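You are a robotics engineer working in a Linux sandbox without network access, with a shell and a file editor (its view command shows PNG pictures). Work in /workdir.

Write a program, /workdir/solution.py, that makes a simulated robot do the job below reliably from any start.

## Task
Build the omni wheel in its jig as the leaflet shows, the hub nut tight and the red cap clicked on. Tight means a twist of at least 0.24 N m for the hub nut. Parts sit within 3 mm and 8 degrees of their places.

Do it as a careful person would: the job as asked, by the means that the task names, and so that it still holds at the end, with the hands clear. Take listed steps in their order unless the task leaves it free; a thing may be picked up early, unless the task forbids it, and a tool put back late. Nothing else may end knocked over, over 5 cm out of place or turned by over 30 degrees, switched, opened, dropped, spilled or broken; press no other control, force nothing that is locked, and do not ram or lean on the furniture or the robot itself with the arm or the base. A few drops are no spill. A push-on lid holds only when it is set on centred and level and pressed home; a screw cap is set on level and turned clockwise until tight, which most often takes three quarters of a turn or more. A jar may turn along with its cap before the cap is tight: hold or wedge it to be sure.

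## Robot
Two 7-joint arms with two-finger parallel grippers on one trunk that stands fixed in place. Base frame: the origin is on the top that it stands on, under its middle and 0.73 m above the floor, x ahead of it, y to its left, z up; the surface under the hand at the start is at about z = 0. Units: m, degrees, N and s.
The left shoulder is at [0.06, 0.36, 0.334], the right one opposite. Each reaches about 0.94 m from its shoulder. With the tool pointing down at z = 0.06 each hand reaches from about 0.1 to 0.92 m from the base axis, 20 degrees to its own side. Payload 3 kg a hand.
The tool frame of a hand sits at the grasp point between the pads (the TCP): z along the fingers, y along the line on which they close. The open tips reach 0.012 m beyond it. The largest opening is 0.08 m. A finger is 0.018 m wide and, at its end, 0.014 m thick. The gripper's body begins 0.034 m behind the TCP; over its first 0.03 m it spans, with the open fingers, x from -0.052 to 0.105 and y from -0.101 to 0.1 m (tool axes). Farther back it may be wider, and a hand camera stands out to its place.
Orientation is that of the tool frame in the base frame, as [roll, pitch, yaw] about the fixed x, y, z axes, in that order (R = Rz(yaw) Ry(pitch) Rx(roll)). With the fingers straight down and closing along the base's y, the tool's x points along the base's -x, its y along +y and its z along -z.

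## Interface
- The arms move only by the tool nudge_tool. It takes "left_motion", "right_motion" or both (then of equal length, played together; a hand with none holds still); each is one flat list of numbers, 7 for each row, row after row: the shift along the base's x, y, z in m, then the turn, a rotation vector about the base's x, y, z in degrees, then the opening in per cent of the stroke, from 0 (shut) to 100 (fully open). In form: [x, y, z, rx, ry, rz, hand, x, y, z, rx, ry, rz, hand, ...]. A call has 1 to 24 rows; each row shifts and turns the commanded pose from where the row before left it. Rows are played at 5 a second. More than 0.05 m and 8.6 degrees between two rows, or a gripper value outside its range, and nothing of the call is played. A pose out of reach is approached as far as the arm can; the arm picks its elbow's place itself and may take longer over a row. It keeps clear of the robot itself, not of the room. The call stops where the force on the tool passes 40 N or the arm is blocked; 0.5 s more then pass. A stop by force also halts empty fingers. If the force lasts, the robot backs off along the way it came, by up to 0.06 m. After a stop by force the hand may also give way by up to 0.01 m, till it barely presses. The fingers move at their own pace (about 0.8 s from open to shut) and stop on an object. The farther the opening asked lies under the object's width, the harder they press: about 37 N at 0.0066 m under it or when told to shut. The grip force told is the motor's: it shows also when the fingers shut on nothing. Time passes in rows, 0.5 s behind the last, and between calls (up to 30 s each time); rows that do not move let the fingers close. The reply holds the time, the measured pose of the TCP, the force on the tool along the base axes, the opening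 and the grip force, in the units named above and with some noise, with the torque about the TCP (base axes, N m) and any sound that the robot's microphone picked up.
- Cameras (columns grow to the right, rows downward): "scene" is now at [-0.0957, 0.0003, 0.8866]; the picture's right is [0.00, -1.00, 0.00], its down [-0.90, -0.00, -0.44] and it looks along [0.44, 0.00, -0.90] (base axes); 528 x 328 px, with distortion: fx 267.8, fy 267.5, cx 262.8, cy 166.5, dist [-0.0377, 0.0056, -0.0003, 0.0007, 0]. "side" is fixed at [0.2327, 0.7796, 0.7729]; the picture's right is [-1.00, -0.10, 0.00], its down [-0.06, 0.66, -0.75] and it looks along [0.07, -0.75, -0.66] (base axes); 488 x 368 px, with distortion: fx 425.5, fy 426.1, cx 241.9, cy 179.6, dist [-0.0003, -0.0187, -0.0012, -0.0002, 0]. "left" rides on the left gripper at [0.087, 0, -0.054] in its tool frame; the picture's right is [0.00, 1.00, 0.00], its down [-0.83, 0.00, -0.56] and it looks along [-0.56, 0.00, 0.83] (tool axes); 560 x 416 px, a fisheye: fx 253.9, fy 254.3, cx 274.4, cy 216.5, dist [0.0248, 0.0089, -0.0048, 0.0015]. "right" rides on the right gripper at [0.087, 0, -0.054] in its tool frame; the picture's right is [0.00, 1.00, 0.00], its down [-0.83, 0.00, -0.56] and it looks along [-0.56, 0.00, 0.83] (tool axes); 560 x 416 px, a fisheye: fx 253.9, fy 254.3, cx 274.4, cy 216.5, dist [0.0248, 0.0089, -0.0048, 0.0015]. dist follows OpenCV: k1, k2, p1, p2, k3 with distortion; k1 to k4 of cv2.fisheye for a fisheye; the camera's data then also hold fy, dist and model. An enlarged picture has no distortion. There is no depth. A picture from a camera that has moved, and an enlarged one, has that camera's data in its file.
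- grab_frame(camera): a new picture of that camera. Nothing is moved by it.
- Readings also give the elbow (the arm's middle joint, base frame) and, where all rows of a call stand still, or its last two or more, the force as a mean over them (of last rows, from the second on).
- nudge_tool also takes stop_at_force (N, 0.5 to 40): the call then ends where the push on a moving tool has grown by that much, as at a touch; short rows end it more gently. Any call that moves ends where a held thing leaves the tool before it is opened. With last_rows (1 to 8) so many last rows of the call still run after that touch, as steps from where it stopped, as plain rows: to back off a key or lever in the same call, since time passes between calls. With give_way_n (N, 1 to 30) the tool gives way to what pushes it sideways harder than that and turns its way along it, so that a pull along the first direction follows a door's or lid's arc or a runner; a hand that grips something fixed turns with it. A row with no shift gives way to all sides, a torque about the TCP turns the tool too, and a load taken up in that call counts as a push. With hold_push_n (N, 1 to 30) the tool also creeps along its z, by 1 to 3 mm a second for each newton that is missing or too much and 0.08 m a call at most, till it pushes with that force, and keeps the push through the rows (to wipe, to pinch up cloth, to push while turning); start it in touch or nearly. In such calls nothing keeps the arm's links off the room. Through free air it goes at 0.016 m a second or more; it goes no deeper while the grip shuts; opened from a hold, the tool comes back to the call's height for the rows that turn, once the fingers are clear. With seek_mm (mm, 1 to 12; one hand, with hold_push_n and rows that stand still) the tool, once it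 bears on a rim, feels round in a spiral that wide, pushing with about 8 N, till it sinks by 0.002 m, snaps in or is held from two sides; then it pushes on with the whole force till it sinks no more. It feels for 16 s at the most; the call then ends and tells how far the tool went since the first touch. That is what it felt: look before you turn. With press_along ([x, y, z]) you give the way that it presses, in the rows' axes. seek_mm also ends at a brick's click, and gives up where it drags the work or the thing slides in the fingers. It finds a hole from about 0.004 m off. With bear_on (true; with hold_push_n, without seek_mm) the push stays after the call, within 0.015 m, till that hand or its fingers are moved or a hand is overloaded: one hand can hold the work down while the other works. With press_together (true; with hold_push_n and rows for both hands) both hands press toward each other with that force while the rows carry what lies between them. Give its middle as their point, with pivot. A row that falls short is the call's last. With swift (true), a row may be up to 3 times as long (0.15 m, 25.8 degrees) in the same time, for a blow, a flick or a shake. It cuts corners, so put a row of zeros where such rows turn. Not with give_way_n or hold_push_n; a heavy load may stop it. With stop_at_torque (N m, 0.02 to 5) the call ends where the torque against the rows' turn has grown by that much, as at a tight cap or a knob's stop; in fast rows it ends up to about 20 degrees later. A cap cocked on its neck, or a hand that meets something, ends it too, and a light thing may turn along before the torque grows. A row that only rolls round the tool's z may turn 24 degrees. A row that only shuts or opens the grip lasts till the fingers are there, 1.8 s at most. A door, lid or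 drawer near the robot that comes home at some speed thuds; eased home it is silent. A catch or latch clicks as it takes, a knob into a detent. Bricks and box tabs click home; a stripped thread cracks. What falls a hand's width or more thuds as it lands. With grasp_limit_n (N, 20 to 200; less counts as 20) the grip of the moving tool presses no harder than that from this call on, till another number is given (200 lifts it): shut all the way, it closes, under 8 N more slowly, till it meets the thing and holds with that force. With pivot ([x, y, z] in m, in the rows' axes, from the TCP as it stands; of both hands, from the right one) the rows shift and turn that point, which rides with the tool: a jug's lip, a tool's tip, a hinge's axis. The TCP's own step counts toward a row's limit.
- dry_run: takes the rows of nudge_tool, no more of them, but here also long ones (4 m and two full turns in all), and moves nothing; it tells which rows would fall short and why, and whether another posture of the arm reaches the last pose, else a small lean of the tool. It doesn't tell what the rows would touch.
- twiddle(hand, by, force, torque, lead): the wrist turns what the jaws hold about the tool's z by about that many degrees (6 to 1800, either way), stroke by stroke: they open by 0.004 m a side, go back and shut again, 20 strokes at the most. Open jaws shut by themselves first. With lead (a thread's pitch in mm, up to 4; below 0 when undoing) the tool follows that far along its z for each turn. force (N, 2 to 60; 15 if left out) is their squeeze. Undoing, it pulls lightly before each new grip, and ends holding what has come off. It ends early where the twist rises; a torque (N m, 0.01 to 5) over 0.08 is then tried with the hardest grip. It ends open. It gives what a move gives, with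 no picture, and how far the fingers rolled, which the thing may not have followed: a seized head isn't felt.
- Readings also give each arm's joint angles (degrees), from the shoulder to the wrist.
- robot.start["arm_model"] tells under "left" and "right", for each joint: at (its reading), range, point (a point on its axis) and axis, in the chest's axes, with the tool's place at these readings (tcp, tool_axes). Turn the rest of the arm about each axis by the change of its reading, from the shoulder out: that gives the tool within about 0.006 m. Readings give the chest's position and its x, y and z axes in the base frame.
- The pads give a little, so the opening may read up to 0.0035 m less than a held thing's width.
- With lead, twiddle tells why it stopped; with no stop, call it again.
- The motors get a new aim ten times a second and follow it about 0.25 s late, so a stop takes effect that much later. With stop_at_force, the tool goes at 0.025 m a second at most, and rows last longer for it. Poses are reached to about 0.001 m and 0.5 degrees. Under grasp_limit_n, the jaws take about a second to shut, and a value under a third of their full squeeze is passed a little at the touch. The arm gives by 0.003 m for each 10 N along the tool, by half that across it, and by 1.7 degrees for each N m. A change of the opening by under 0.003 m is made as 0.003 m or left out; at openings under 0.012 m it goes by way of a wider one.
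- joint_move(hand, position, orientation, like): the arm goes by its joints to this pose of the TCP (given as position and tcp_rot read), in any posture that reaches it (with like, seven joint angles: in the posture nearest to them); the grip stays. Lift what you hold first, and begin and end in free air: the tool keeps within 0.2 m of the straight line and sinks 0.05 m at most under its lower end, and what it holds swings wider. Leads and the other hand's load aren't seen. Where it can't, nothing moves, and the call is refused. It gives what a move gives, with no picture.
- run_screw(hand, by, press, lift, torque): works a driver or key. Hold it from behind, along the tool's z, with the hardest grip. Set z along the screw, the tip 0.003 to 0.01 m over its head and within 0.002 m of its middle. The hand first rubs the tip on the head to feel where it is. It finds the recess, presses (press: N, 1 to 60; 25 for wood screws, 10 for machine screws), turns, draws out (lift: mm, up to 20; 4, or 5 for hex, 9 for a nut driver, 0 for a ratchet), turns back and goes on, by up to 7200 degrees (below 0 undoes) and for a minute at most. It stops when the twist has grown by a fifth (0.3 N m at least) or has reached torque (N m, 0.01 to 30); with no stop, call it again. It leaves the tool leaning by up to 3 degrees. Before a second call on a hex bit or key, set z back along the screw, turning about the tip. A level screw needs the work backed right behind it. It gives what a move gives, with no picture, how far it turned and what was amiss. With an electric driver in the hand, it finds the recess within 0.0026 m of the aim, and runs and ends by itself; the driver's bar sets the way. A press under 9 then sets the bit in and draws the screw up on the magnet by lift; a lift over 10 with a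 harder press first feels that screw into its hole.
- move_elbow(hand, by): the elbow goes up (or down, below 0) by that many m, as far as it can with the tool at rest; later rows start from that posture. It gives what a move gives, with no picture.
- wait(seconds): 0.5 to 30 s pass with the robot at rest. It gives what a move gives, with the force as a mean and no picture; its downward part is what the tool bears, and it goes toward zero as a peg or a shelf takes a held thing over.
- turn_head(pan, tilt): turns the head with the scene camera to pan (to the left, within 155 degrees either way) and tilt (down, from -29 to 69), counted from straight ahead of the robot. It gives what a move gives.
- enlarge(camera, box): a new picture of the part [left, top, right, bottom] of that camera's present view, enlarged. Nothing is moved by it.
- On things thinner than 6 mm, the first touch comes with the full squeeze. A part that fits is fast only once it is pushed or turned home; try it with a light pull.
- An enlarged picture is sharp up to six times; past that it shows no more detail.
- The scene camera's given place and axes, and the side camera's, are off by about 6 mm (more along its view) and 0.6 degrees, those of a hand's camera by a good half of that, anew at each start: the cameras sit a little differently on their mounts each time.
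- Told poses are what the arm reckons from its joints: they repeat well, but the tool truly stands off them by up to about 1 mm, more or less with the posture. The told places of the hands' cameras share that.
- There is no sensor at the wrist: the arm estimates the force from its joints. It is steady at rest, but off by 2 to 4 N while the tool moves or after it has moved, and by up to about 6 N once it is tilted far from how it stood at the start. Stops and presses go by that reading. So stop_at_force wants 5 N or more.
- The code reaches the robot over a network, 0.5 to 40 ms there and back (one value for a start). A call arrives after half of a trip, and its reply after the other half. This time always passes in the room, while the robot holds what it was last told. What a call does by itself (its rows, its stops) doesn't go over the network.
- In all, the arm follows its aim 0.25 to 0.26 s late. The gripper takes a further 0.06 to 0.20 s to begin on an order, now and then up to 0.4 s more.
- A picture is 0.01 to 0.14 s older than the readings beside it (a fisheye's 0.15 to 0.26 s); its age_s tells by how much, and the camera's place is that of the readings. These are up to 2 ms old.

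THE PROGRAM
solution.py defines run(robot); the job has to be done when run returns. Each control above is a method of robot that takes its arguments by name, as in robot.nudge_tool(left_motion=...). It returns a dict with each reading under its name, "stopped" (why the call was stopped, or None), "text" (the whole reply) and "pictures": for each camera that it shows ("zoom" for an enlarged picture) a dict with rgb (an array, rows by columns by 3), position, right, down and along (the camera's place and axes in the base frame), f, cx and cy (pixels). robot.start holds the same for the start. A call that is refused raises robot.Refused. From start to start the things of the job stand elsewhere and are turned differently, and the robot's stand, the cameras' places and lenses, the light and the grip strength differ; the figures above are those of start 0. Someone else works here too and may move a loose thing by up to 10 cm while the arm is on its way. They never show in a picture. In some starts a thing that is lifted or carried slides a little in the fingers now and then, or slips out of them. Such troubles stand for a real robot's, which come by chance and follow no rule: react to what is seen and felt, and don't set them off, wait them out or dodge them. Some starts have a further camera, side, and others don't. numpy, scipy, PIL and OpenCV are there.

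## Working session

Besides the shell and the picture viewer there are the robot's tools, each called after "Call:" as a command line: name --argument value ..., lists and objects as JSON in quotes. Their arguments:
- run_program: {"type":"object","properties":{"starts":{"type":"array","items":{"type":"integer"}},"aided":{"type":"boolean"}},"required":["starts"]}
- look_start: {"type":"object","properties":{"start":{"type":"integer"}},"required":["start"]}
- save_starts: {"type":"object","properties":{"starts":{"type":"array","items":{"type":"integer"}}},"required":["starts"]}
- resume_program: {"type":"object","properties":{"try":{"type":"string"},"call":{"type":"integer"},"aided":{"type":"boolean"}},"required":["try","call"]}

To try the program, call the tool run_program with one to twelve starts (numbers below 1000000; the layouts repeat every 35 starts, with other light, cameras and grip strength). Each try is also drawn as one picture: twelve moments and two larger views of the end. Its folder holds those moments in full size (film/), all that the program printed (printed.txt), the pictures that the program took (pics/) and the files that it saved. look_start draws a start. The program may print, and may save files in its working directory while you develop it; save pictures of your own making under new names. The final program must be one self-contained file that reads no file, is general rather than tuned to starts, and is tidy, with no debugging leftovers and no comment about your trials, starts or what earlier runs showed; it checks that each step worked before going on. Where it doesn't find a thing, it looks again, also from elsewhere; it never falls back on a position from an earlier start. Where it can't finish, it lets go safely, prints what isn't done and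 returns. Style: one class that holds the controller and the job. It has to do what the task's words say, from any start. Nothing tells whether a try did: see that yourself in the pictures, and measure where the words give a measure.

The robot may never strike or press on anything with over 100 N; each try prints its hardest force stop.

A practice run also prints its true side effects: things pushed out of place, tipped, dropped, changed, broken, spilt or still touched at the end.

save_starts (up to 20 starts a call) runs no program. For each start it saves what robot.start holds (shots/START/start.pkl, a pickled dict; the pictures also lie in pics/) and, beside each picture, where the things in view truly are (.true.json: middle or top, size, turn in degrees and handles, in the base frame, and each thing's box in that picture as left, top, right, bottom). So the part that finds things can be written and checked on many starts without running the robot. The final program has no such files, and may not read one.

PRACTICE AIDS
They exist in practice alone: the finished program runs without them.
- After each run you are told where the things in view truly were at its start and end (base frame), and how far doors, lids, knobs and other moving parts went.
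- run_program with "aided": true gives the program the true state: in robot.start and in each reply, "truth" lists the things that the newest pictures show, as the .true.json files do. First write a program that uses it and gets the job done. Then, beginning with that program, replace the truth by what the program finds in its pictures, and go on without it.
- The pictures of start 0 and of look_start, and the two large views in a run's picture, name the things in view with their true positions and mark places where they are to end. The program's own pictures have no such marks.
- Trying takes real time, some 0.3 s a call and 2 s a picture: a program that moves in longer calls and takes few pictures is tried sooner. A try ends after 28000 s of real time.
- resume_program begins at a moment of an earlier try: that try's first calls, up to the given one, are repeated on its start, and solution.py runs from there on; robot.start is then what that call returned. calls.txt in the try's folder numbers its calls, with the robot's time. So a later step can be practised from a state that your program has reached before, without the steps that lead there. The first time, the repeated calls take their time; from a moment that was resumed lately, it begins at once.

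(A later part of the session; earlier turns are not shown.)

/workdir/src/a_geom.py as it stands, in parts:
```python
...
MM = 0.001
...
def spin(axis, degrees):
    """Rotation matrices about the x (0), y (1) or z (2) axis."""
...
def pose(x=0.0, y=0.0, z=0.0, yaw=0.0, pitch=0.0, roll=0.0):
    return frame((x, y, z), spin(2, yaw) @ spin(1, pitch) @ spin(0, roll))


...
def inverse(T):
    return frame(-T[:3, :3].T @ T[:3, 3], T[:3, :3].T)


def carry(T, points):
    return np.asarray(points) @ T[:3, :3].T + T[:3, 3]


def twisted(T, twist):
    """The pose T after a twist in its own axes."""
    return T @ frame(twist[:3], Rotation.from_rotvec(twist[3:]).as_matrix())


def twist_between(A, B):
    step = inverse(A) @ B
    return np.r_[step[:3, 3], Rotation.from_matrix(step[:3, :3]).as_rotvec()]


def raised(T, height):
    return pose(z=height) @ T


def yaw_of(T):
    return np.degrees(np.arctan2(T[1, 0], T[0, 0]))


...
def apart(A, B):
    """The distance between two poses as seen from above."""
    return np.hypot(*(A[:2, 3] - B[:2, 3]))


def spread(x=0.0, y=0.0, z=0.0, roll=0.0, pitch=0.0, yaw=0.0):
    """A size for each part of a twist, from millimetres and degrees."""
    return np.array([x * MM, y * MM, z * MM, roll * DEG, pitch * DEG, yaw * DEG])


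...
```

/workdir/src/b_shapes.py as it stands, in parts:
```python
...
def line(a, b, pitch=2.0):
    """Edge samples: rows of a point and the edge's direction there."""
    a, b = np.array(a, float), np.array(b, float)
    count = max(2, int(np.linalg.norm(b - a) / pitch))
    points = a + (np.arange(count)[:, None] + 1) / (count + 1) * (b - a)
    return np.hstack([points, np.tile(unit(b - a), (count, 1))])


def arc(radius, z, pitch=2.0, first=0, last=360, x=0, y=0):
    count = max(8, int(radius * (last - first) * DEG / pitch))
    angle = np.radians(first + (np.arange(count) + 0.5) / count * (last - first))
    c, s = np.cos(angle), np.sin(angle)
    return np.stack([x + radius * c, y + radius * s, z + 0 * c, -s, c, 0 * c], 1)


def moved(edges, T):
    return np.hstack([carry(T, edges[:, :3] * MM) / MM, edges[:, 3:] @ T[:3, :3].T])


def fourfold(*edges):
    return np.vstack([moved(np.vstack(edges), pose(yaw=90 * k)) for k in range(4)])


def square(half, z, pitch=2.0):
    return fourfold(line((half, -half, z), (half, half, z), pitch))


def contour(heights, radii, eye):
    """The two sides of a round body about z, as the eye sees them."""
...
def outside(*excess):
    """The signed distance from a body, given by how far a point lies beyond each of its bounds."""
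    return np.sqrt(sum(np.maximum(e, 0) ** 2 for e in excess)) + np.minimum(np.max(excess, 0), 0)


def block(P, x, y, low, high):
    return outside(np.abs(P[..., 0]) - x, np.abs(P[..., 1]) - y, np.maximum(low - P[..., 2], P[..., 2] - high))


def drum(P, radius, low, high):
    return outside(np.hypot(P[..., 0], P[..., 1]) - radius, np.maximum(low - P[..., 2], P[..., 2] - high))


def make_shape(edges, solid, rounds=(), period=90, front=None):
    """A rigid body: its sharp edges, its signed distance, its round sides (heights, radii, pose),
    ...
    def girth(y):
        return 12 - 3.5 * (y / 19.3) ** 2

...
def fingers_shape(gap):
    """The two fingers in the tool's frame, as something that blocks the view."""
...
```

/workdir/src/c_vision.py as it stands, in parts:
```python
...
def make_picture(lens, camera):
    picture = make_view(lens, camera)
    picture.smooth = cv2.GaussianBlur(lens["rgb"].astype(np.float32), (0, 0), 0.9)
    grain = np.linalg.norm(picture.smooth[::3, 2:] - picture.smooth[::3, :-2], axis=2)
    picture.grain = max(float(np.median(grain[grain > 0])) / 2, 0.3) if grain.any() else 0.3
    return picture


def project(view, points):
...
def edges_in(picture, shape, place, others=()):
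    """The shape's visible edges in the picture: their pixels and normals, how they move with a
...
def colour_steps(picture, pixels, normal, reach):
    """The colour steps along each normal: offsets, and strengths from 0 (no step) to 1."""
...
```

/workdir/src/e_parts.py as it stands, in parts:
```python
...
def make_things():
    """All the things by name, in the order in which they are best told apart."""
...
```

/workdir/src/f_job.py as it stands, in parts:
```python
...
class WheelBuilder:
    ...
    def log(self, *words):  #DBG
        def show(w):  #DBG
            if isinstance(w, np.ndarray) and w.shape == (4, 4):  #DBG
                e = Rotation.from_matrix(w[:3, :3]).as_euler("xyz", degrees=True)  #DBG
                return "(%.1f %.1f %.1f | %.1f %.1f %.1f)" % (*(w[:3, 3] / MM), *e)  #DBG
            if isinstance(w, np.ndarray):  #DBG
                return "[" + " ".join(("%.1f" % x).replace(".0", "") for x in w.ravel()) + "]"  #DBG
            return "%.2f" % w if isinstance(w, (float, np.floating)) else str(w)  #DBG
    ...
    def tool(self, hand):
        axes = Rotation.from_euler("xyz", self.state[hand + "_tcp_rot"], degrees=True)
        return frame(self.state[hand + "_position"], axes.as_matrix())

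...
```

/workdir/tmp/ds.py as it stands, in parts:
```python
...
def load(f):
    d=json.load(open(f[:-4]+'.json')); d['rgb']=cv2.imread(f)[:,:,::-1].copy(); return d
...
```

Call:
run_program --starts '[0]'

```text
start 0: the program ran to its end; ended at 316 s after 279 calls; force stops 0; side effects: none; picture: runs/014_start0/film.png
truly, at the start (base frame, m): wheel hub middle [0.284, -0.353, 0.046], turned -147.0 degrees; roller carrier middle [0.174, 0.083, 0.008], turned -142.0 degrees; wheel roller middle [0.145, -0.107, 0.02], turned -61.0 degrees; wheel roller middle [0.17, -0.153, 0.02], turned -61.0 degrees; wheel roller middle [0.195, -0.199, 0.02], turned -61.0 degrees; wheel roller middle [0.22, -0.244, 0.02], turned -61.0 degrees; carrier cover middle [0.331, 0.131, 0.01], turned -104.0 degrees; roller carrier middle [0.269, 0.277, 0.008], turned -58.0 degrees; wheel roller middle [0.212, -0.071, 0.02], turned -61.0 degrees; wheel roller middle [0.237, -0.117, 0.02], turned -61.0 degrees; wheel roller middle [0.262, -0.162, 0.02], turned -61.0 degrees; wheel roller middle [0.287, -0.208, 0.02], turned -61.0 degrees; carrier cover middle [0.529, 0.32, 0.01], turned -109.0 degrees; hub nut middle [0.489, -0.351, 0.011], turned -76.0 degrees; hub cap middle [0.43, -0.284, 0.007], turned 52.0 degrees; wheel leaflet middle [0.618, -0.02, 0.133], turned -85.0 degrees
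truly, at the end (base frame, m): wheel hub middle [0.33, 0.0, 0.054], turned 90.0 degrees; roller carrier middle [0.329, 0.0, 0.026], turned 179.0 degrees; wheel roller middle [0.145, -0.107, 0.02], turned -61.0 degrees; wheel roller middle [0.17, -0.153, 0.02], turned -61.0 degrees; wheel roller middle [0.195, -0.199, 0.02], turned -61.0 degrees; wheel roller middle [0.219, -0.244, 0.02], turned -61.0 degrees; carrier cover middle [0.329, 0.0, 0.044], turned -91.0 degrees; roller carrier middle [0.196, 0.323, 0.008], turned -58.0 degrees; wheel roller middle [0.371, -0.001, 0.031], turned -1.0 degrees; wheel roller middle [0.33, 0.042, 0.031], turned 89.0 degrees; wheel roller middle [0.288, 0.001, 0.031], turned -1.0 degrees; wheel roller middle [0.328, -0.042, 0.031], turned 89.0 degrees; carrier cover middle [0.529, 0.32, 0.01], turned -109.0 degrees; hub nut middle [0.489, -0.351, 0.011], turned -76.0 degrees; hub cap middle [0.43, -0.284, 0.007], turned 52.0 degrees
Stopped: no hand reaches it. Not done: yellow carrier, roller 1 of the yellow carrier, roller 2 of the yellow carrier, roller 3 of the yellow carrier, roller 4 of the yellow carrier, yellow cover, nut, cap.
```

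```bash
cd /workdir && grep -n "" runs/014_start0/log.txt | sed -n '22,200p' | cut -d: -f2- | grep -v "options\|via\|gap\|see rack" | cut -c1-150 | tail -85
```

```text
  68.8 calibrated right [-0.4 1.5 6 0 0.1 0.1] (330.3 0.4 0.0 | 0.0 0.0 0.1)
  68.8 STEP hub
  68.8 pick hub right (286.5 -355.8 68.0 | -180.0 0.0 -57.0) [90 14 -99.4 158.5 -148.7 -27.3 19] 8.38
  74.2      other posture right [74.8 0.2 -88.8 141.8 -109 -27.2 48.5] [39.1 0.2 -53.3 141.7 -109.3 -27.5 48.7]
  79.0    see hub (283.3 -353.6 0.2 | -0.0 0.1 34.3) off [-1.5 3.6 0.2 -0 0.1 1.3] score 0.53 cover 1.00
  83.8    see hub (283.7 -353.0 0.2 | -0.0 -0.0 122.6) off [0.2 -0.6 -0 -0.1 -0 -1.7] score 0.55 cover 1.00
  88.1 fit hub right (330.3 0.4 76.0 | -180.0 0.0 -179.9) [53.1 8.7 -0 147 0 24.3 53] 0.84
  89.9      refused right [91.9 14.9 -101.1 159.3 -147.1 -27.6 17.8] [64.6 7 -40.9 128.1 -63.4 -11.3 10.5] it found no way there; nothing moved
  96.0    see hub (329.6 0.8 43.4 | -0.1 2.4 -0.1) off [-0.3 0.2 0.1 0.2 2.3 -0] score 0.57 cover 1.00
  96.0    see jig (330.6 0.4 0.1 | 0.0 0.0 0.2) off [0.3 0 0.1 0 0 0] score 0.67 cover 0.83
 100.3      stopped: stopped in row 7 (right hand): touch
 100.3    peck 0 height 1.11 err [0.5 0.2] [-1.2 -0.7 0.7]
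 103.6    see hub (330.3 0.4 3.9 | -0.0 0.4 0.3) off [-0.3 -0 -4.2 -0.1 0.4 0.1] score 0.61 cover 0.92
 103.6 NOT SEATED
 103.6 STEP blue carrier
 103.6 pick blue carrier right (174.0 83.4 21.5 | -180.0 0.0 -142.0) [70.3 14.5 4.7 145.2 -3.4 20.5 40] 0.37
 107.9    see blue carrier (174.4 83.6 1.1 | 0.0 0.0 37.8) off [0.4 -0.1 1.1 0 0 -0.2] score 0.87 cover 1.00
 112.7    see blue carrier (174.5 83.5 1.2 | 0.1 0.1 37.8) off [0 -0.1 0.1 0 0.1 -0] score 0.87 cover 0.94
 116.8 fit blue carrier right (330.6 0.4 69.6 | 180.0 -0.0 -179.8) [53.2 0.2 -0.1 146.6 0.1 33.2 52.8] 0.97
 120.7    see blue carrier (330.6 1.4 145.2 | 0.5 0.3 0.2) off [-0 0.2 -0.3 0.3 0.2 0.1] score 0.81 cover 0.79
 120.7    see hub (330.7 0.3 8.1 | 0.1 0.1 -0.9) off [0.1 -0.1 0 0.1 0.1 -1.1] score 0.56 cover 0.93
 130.1    peck 0 height 28.99 err [-0.2 0] [0.9 0.2 0]
 133.3    see blue carrier (330.2 0.6 19.3 | 0.2 0.2 -0.8) off [-0.5 0.3 1.2 0.1 0.1 0.1] score 0.84 cover 0.92
 133.3 STEP roller 1 of the blue carrier
 133.3 pick roller 4 left (212.2 -72.6 35.5 | 180.0 0.0 118.9) [70.6 12.2 0 145.3 -0 22.5 9.5] 0.59
 142.1    see roller 4 (211.8 -71.5 19.8 | -0.0 -0.0 118.6) off [0.4 0 0 0 0 -0.1] score 0.64 cover 0.80
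 147.2    see roller 4 (212.4 -71.7 20.3 | 0.0 0.0 -61.3) off [0.5 0.4 0.6 0 -0 0.2] score 0.62 cover 0.86
 150.8 fit roller 4 left (372.2 0.0 46.1 | 180.0 0.0 179.2) [49.1 9.5 0 142.1 -0 28.3 48.3] 0.23
 154.9    see roller 4 (372.1 0.3 111.9 | 0.1 0.0 -0.8) off [0.3 0.1 1.8 0.1 0 0] score 0.76 cover 0.57
 154.9    see blue carrier (329.0 0.4 19.4 | 0.0 0.0 -0.9) off [-1.2 -0.2 1.3 0 0 -0.2] score 0.80 cover 0.91
 161.1    peck 0 height -0.89 err [0.4 0.5] [1.7 0.7 1.8]
 164.2    see roller 4 (371.0 0.2 30.9 | 0.8 0.0 0.3) off [-0.1 0.4 -1 0.8 0 1.2] score 0.52 cover 0.41
 164.2 STEP roller 2 of the blue carrier
 164.2 pick roller 3 left (237.0 -117.4 35.2 | 180.0 -0.0 118.7) [69.7 18 -0 135.5 -0 26.5 8.4] 0.33
 168.9    see roller 3 (236.6 -116.9 19.9 | -0.0 -0.0 118.7) off [-0.7 0.1 -0.3 0 0 -0.1] score 0.69 cover 0.80
 174.1    see roller 3 (237.1 -117.7 20.5 | 0.0 0.0 -61.2) off [0.9 0.1 0.6 -0 0 0.2] score 0.61 cover 0.86
 178.4 fit roller 3 left (329.7 42.4 47.5 | 180.0 0.0 -90.9) [-39.1 25.7 81.7 150 -47.2 35.7 -188] 4.30
 186.9    see roller 3 (329.3 41.9 113.0 | 0.3 -0.2 89.4) off [-0.3 0.1 0.7 0.1 0 0.1] score 0.80 cover 0.57
 186.9    see blue carrier (328.7 -0.2 19.7 | -0.1 0.1 -0.5) off [-0.3 -0.6 0.3 -0.1 0 0.4] score 0.85 cover 0.88
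 193.2    peck 0 height -0.94 err [-0.1 -0.1] [-0.3 -0.4 -0.1]
 196.2    see roller 3 (329.0 42.5 30.6 | -0.0 0.1 89.7) off [0.7 0.1 -1.5 -0.1 0 0.3] score 0.61 cover 0.37
 196.2 STEP roller 3 of the blue carrier
 196.2 pick roller 2 left (261.3 -161.8 35.6 | -180.0 0.0 -61.3) [64.5 23.9 4.2 125.2 -3.4 31 -170] 0.69
 204.4    see roller 2 (260.7 -161.3 20.2 | 0.0 -0.0 118.6) off [0.9 0.2 -0.3 -0 0 -0.1] score 0.64 cover 0.76
 209.5    see roller 2 (260.4 -160.9 20.6 | 0.0 -0.0 118.5) off [0.5 0 0.4 0 0 -0.1] score 0.65 cover 0.88
 213.6 fit roller 2 left (286.7 0.2 47.8 | 179.9 0.1 -0.5) [53 2.7 4.7 151.8 -0.3 25.5 -122.6] 0.37
 216.4    see roller 2 (286.9 0.3 113.8 | 0.0 -0.1 179.4) off [0.1 0.5 0.9 0 0 0] score 0.79 cover 0.57
 216.4    see blue carrier (329.3 -0.2 19.7 | -0.1 -0.0 -0.5) off [0.6 -0 0 0 -0.1 -0] score 0.87 cover 0.78
 222.7    peck 0 height -0.83 err [-0.3 -0.1] [-1.1 0.8 -0.6]
 225.8    see roller 2 (286.2 0.2 30.6 | 0.3 0.0 179.7) off [1 0 -1.7 0.3 -0 0.2] score 0.60 cover 0.45
 225.8 STEP roller 4 of the blue carrier
 225.8 pick roller 1 left (286.2 -207.6 36.1 | 180.0 0.0 -61.3) [68.1 30.3 0.1 113.7 -0.1 36 -173] 0.45
 231.6    see roller 1 (285.3 -207.0 20.0 | 0.0 0.1 118.7) off [0.4 0.1 -0.2 0 0 0.1] score 0.64 cover 0.79
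 236.6    see roller 1 (285.4 -206.5 20.5 | 0.0 0.1 118.6) off [0.5 -0.3 0.5 0 -0 -0.1] score 0.68 cover 0.86
 240.7 fit roller 1 left (328.9 -42.2 47.8 | 180.0 0.1 89.5) [56.2 10.2 -0 140.8 0.1 29 -34.4] 0.53
 246.5    see roller 1 (329.0 -42.1 112.8 | -0.0 -0.0 -90.6) off [0 0.2 0.2 -0.1 -0 0.2] score 0.81 cover 0.57
 246.5    see blue carrier (329.1 0.4 19.7 | 0.1 0.0 -0.6) off [-0.1 0.6 -0.1 0.1 0.1 -0] score 0.82 cover 0.80
 252.8    peck 0 height -0.55 err [0.1 -0.4] [0.2 0.3 -0.7]
 256.2    see roller 1 (328.0 -42.0 30.4 | -0.7 0.1 -90.0) off [0.4 -0.8 -1.7 -0.7 -0 0.6] score 0.54 cover 0.42
 256.2 STEP blue cover
 256.2 pick blue cover left (331.0 131.9 23.5 | 180.0 -0.0 75.8) [40.1 2.9 -0 163.9 0 13.2 -64.1] 0.28
 260.6    see blue cover (330.9 131.0 1.3 | 0.0 0.0 75.6) off [-0.9 -0.2 1.3 0 0 -0.2] score 0.82 cover 1.00
 265.5    see blue cover (330.8 131.1 1.3 | -0.1 -0.0 -104.4) off [-0.1 -0.1 0 -0 0 -0] score 0.76 cover 0.79
 269.6 fit blue cover left (330.8 0.2 69.6 | -179.9 -0.1 89.1) [53 -0.1 0 146.6 0 33.7 -37.9] 1.00
 272.9    see blue cover (330.7 0.1 145.4 | -0.2 0.4 -91.0) off [0.3 -0.1 0.8 -0.3 0.2 0.4] score 0.70 cover 0.73
 272.9    see hub (329.5 0.4 8.3 | 0.1 0.1 -0.5) off [-1.2 0.1 0.2 0 -0 0.4] score 0.61 cover 0.63
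 281.7    peck 0 height 11.85 err [0.4 -0.1] [0.7 -0.6 -0.1]
 285.0    see blue cover (329.1 0.6 34.9 | -0.1 0.3 -90.8) off [-0.2 -0.4 1.1 -0 0.1 -0.3] score 0.75 cover 0.86
 285.0 STEP yellow carrier
 285.0 pick yellow carrier right (267.9 279.3 21.5 | -180.0 0.0 -148.0) [71.9 40.4 0.1 98 -0.1 41.6 40] 0.78
 295.6    see yellow carrier (269.1 277.5 1.1 | 0.0 0.0 32.1) off [0.1 -2.1 1.1 0 0 0.1] score 0.91 cover 1.00
 299.7      stopped: stopped in row 4 (right hand): touch
 300.8 pick yellow carrier right (269.1 277.5 22.6 | 180.0 0.0 -57.9) [71.3 40.1 0.6 98.4 -0.5 41.5 -50] 0.37
 306.2    see yellow carrier (266.6 285.6 1.1 | 0.0 0.0 30.9) off [2.2 8.1 0 0 -0 -1.3] score 0.14 cover 1.00
 315.3       hits rack 0.73g(216 -160 119) 0.51g(201 -132 119) 0.50g(231 -186 119)
 315.3       hits yellow cover 0.87y(527 322 71) 0.56y(196 327 32) 0.27g(483 294 24)
 315.3       hits yellow carrier 0.70y(195 326 32) 0.27g(-45 -345 7) 0.25g(69 -316 56)
 315.3       hits cap 0.87r(432 -285 -0) 0.66g(496 -350 0) 0.58g(60 -282 -0)
 315.3       hits nut 0.69g(491 -352 -0) 0.42g(56 278 0) 0.42g(49 -285 0)
 315.3 FAILED no hand reaches it
```

```bash
cd /workdir && cat > tmp/ml.py <<'EOF'
import pickle,glob,sys,time
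for f in sorted(glob.glob('/workdir/src/[a-e]_*.py')): exec(open(f).read())
TH=make_things()
def ms(*runs):
    out=[]
    for r in runs:
        for f in sorted(glob.glob(f'/workdir/runs/{r}/m*.pkl')):
            m=Record(**pickle.load(open(f,'rb'))); m.file=f[14:]; out.append(m)
    return out
def others(m):
    o=[(TH[n].shape,p) for n,p in m.poses.items() if n!=m.name and apart(p,m.tool)<.13]
    if m.load and m.load[0]!=m.name: o.append((TH[m.load[0]].shape,m.tool@m.load[1]))
    return o+[(fingers_shape(m.gap),m.tool)]
def pic(m): return make_picture(m.lens,m.camera)
def fmt(w): return "(%.1f %.1f %.1f | %.1f %.1f %.1f)" % (*(w[:3, 3] / MM), *Rotation.from_matrix(w[:3, :3]).as_euler("xyz", degrees=True))
def draw(m,shape,place,sc=1.5,crop=True):
    p=pic(m); im=np.clip(m.lens['rgb'][:,:,::-1]*(110/max(np.median(m.lens['rgb']),60)),0,255).astype(np.uint8); im=cv2.resize(im,None,fx=sc,fy=sc,interpolation=cv2.INTER_CUBIC)
    for q in edges_in(p,shape,place,others(m))[0]: cv2.circle(im,tuple(np.rint(((q+.5)*sc-.5)*8).astype(int).tolist()),7,(0,255,0),-1,cv2.LINE_AA,3)
    return im
def sheet(ims,nc,out='/workdir/tmp/a.png'):
    h=max(i.shape[0] for i in ims); w=max(i.shape[1] for i in ims); o=[]
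    for i in ims: c=np.zeros((h,w,3),np.uint8); c[:i.shape[0],:i.shape[1]]=i; o.append(c)
    while len(o)%nc: o.append(o[0]*0)
    cv2.imwrite(out,np.vstack([np.hstack(o[i:i+nc]) for i in range(0,len(o),nc)]))
def dims(M,fn,x,free,z,n=3,sig=spread(3,3,.15,.1,.1,3),w0=2.5):
    P=[pic(m) for m in M]; O=[others(m) for m in M]; T=[pose(*m.pose[:2,3],z(m),yaw_of(m.pose)) for m in M]; T0=list(T)
    def alledges(s,eye): return np.vstack([s.edges]+[moved(contour(h,r,carry(inverse(t),eye)/MM),t) for h,r,t in s.rounds])
    for it in range(n):
        s=fn(x); S=[fn({**x,k:x[k]+.002}) for k in free]; k=len(free); N=k+6*len(M); H=np.zeros((N,N)); g=np.zeros(N); sc=[]
        for i,(p,o,t) in enumerate(zip(P,O,T)):
            eye=carry(inverse(t),p.camera[:3,3]); E=alledges(s,eye); px,nn,J,_=edges_in(p,s,t,o)
            allpx=project(p,carry(t,E[:,:3]*MM)); idx=np.linalg.norm(px[:,None]-allpx,axis=2).argmin(1)
            D=np.stack([((project(p,carry(t,alledges(q,eye)[idx,:3]*MM))-px)*nn).sum(1)/.002 for q in S],1)
            of,st=colour_steps(p,px,nn,9); w=st*np.exp(-.5*(of/(w0 if it<n-2 else 1.3))**2); b=w.argmax(1); r=np.arange(len(px)); w=w[r,b]; sc.append(w.mean())
            A=np.zeros((len(px),N)); A[:,:k]=D; A[:,k+6*i:k+6*i+6]=J; H+=A.T*w@A/4; g+=A.T*w@of[r,b]/4
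            sl=slice(k+6*i,k+6*i+6); H[sl,sl]+=np.diag(1/sig**2); g[sl]+=twist_between(t,T0[i])/sig**2
        H[:k,:k]+=np.eye(k)*.5; d=np.linalg.solve(H,g); x={**x,**{a:x[a]+e for a,e in zip(free,d)}}
        T=[twisted(t,d[k+6*i:k+6*i+6]) for i,t in enumerate(T)]
    print({a:round(float(x[a]),2) for a in free},np.round(sc,2),np.round([t[2,3]/MM for t in T],1)); return x,T
EOF
cat > tmp/d1.py <<'EOF'
exec(open('tmp/ml.py').read())
def plate(x,turn,cov):
    thick,top=(x['t'],x['top']) if cov else (x['t'],x['t'])
    edges=[moved(square(x['h'],top,1.5),pose(yaw=turn))]
    for z,p in((thick,2.03),(x['b'],4.1)):
        edges.append(fourfold(line((x['f'],-20,z),(x['f'],20,z),p),arc(x['R'],z,p,23,67),*[line((29.5,y,z),(49,y,z),p) for y in(-x['w'],x['w'])]))
    if cov: edges+=[arc(x['r'],top),arc(x['r'],thick)]
    else:
        for y in(-1,1): edges.append(fourfold(line((39.5,x['sy']*y,top),(44.8,x['sy']*y,top),1.5),*[line((a,20.2*y,top),(a,25.3*y,top),1.5) for a in(x['s0'],x['s1'])]))
    def solid(P):
        far,near=np.abs(P[...,:2]).max(-1),np.abs(P[...,:2]).min(-1)
        body=np.maximum(drum(P,x['R'],0,thick),-outside(x['f']-far,near-x['w'])); body=np.minimum(body,drum(P,x['r'],0,top))
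        return np.maximum(body,-block(P@spin(2,turn),x['h'],x['h'],-50,50))
    return make_shape(edges,solid)
M=ms('014_start0')
x=dict(t=16.5,top=21.5,h=8.38,f=29.05,R=53,w=20,r=15.9,sy=25.3,s0=39.2,s1=44.8,b=.5)
z=lambda m: 0 if m.pose[2,3]<.005 else .018
A=[m for m in M if m.name=='blue carrier' and not(m.load and m.load[0]==m.name)]
for S in (A[:2],A[2:]): dims(S,lambda x:plate(x,0,False),x,'t h f R w sy s0 s1 b'.split(),z,5,w0=4)
A=[m for m in M if m.name=='yellow carrier'][:1]; dims(A,lambda x:plate(x,45,False),x,'t h f R w sy s0 s1 b'.split(),z,5,w0=4)
A=[m for m in M if m.name=='blue cover'][:2]; dims(A,lambda x:plate(x,0,True),{**x,'t':11.5},'t top h f R w r b'.split(),z,5,w0=4)
A=[m for m in M if m.name=='hub']
sheet([draw(m,TH['hub'].shape,pose(*m.pose[:2,3],0 if i<2 else .008,yaw_of(m.pose)),1.6) for i,m in enumerate(A) if i in(0,1,3,4)],2)
EOF
python3 tmp/d1.py
```

```text
{'t': 16.67, 'h': 8.31, 'f': 29.06, 'R': 53.01, 'w': 20.01, 'sy': 25.36, 's0': 39.17, 's1': 44.87, 'b': 1.27} [0.91 0.91] [ 0. -0.]
{'t': 14.6, 'h': 8.58, 'f': 29.57, 'R': 53.93, 'w': 20.3, 'sy': 25.8, 's0': 39.83, 's1': 45.63, 'b': -1.14} [0.88 0.89 0.9  0.93 0.89] [17.9 18.  18.1 18.  18. ]
{'t': 16.41, 'h': 8.3, 'f': 29.14, 'R': 53.12, 'w': 20.01, 'sy': 25.43, 's0': 39.25, 's1': 44.94, 'b': 0.82} [0.94] [0.]
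{'t': 11.82, 'top': 21.66, 'h': 8.32, 'f': 29.14, 'R': 53.05, 'w': 19.97, 'r': 15.96, 'b': 1.79} [0.9  0.87] [ 0. -0.]
```

View /workdir/tmp/a.png

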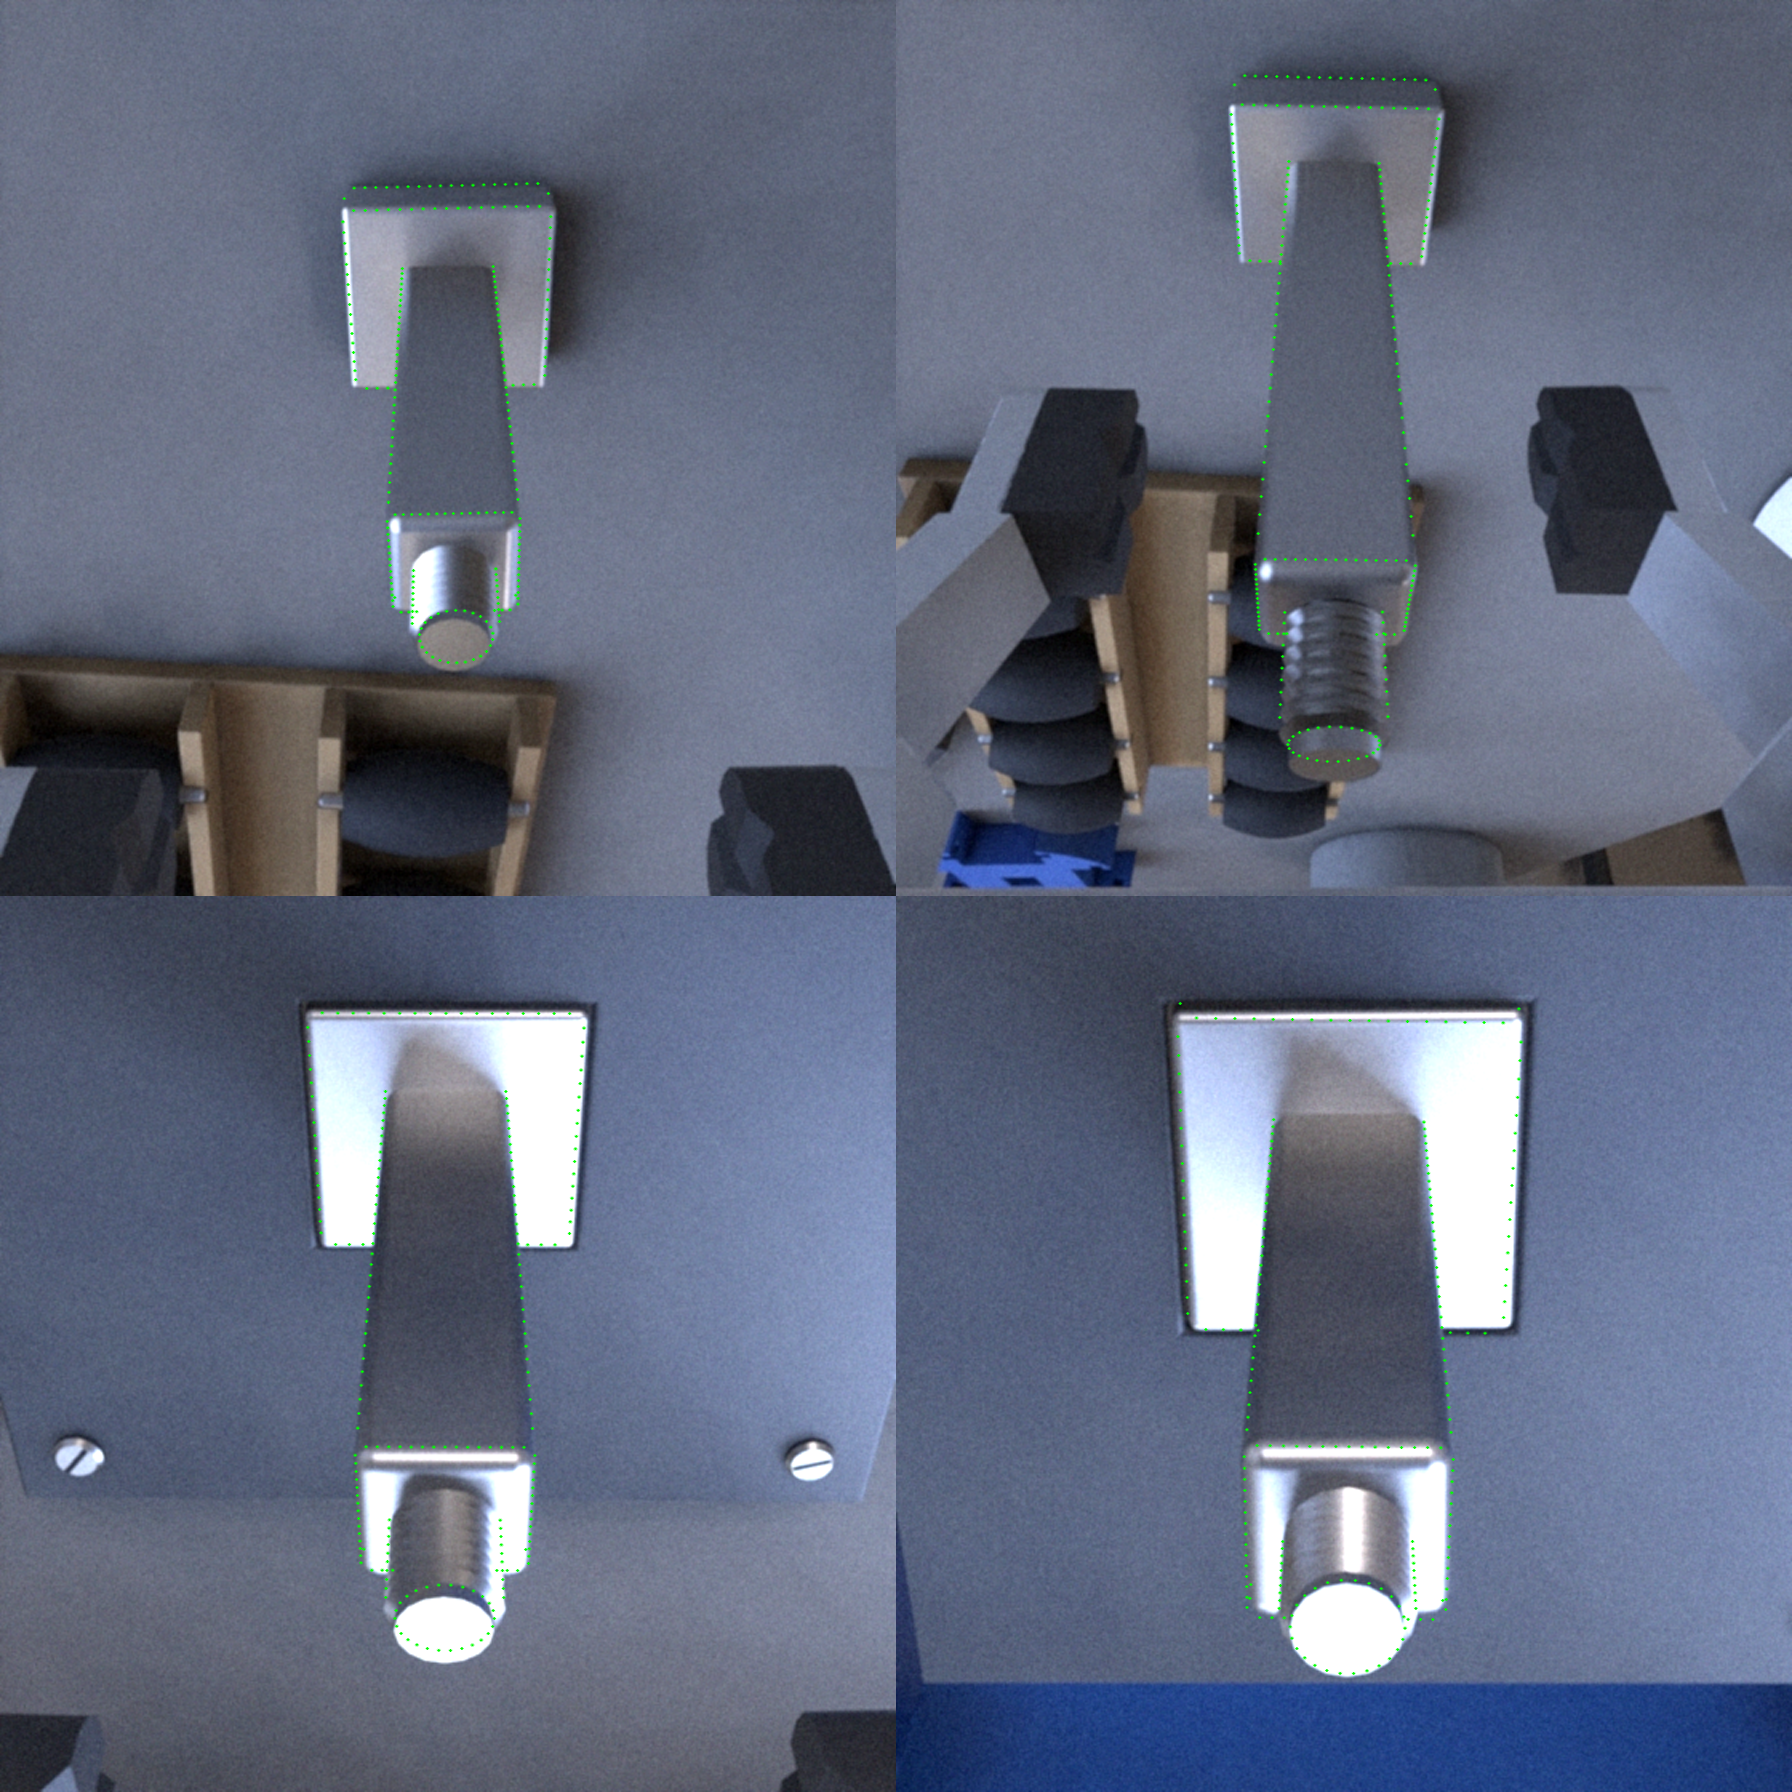

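```bash
cd /workdir && cat > tmp/d2.py <<'EOF'
exec(open('tmp/ml.py').read())
M=ms('014_start0')
for m in M: m.camera=raised(m.camera,-.0012); m.tool=m.tool
def hub(x):
    edges=[square(x['f'],x['ft']),square(18,x['b']),square(x['p'],x['pt'],1.03),arc(x['sr'],x['st'],1),fourfold(line((x['v'],x['v'],11),(x['v'],x['v'],78)))]
    return make_shape(edges,lambda P: np.min([block(P,x['f']-.05,x['f']-.05,0,x['ft']),block(P,7.6,7.6,0,x['pt']),drum(P,x['sr'],0,x['st'])],0),[(np.arange(82,90.0),x['r'],pose())])
A=[m for m in M if m.name=='hub']; print([m.file for m in A])
A=[A[i] for i in(0,1,3,4,5)]
x=dict(f=17.7,ft=9,b=0.3,p=7.8,pt=79.3,sr=4.2,st=92,v=7.8,r=5)
x,T=dims(A,hub,x,list(x),lambda m:0 if m.pose[2,3]<.002 else .008,6,spread(3,3,.2,.2,.2,3),3.5)
sheet([draw(m,hub(x),t,1.6) for m,t in zip(A[1:],T[1:])],2)
def roller(x):
    lying=pose(roll=-90); along=np.linspace(-18,18,25); girth=lambda y:x['R']-(x['R']-x['e'])*(y/x['L'])**2
    def solid(P):
        r,y=np.hypot(P[...,0],P[...,2]),np.abs(P[...,1]); return np.minimum(outside(r+.1-girth(np.minimum(y,x['L'])),y-x['L']),outside(r-x['a']+.1,y-x['A']))
    ends=[moved(arc(r,s*y,1.5),lying) for r,y in((x['e'],x['L']),(x['a'],x['A'])) for s in(1,-1)]
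    return make_shape(ends,solid,[(along,girth(along),lying)]+[(s*np.arange(20.5,24),x['a'],lying) for s in(1,-1)],180)
A=[m for m in M if m.name.startswith('roller') and m.pose[2,3]<.025]
x=dict(R=12,e=8.5,L=19.3,a=2.5,A=24.3)
x,T=dims(A,roller,x,list(x),lambda m:.0197,5,spread(3,3,1,.1,.01,3)); 
A=[m for m in M if m.name.startswith('roller') and .025<m.pose[2,3]<.04]
dims(A,roller,x,['a'],lambda m:.0305,5,spread(3,3,2,.1,.01,3)); 
EOF
python3 tmp/d2.py
```

```text
['014_start0/m009.pkl', '014_start0/m010.pkl', '014_start0/m011.pkl', '014_start0/m013.pkl', '014_start0/m017.pkl', '014_start0/m046.pkl']
{'f': 17.62, 'ft': 9.12, 'b': 0.99, 'p': 7.64, 'pt': 79.55, 'sr': 4.14, 'st': 92.38, 'v': 7.79, 'r': 4.86} [0.78 0.77 0.78 0.72 0.66] [0.1 0.1 7.9 7.9 8. ]
{'R': 11.98, 'e': 8.44, 'L': 19.17, 'a': 3.11, 'A': 24.08} [0.47 0.67 0.76 0.67 0.7  0.72 0.71 0.68] [19.5 19.6 19.4 19.8 19.7 19.9 19.6 19.8]
{'a': 2.93} [0.64 0.68 0.46 0.59] [30.3 30.3 30.3 29.9]
```

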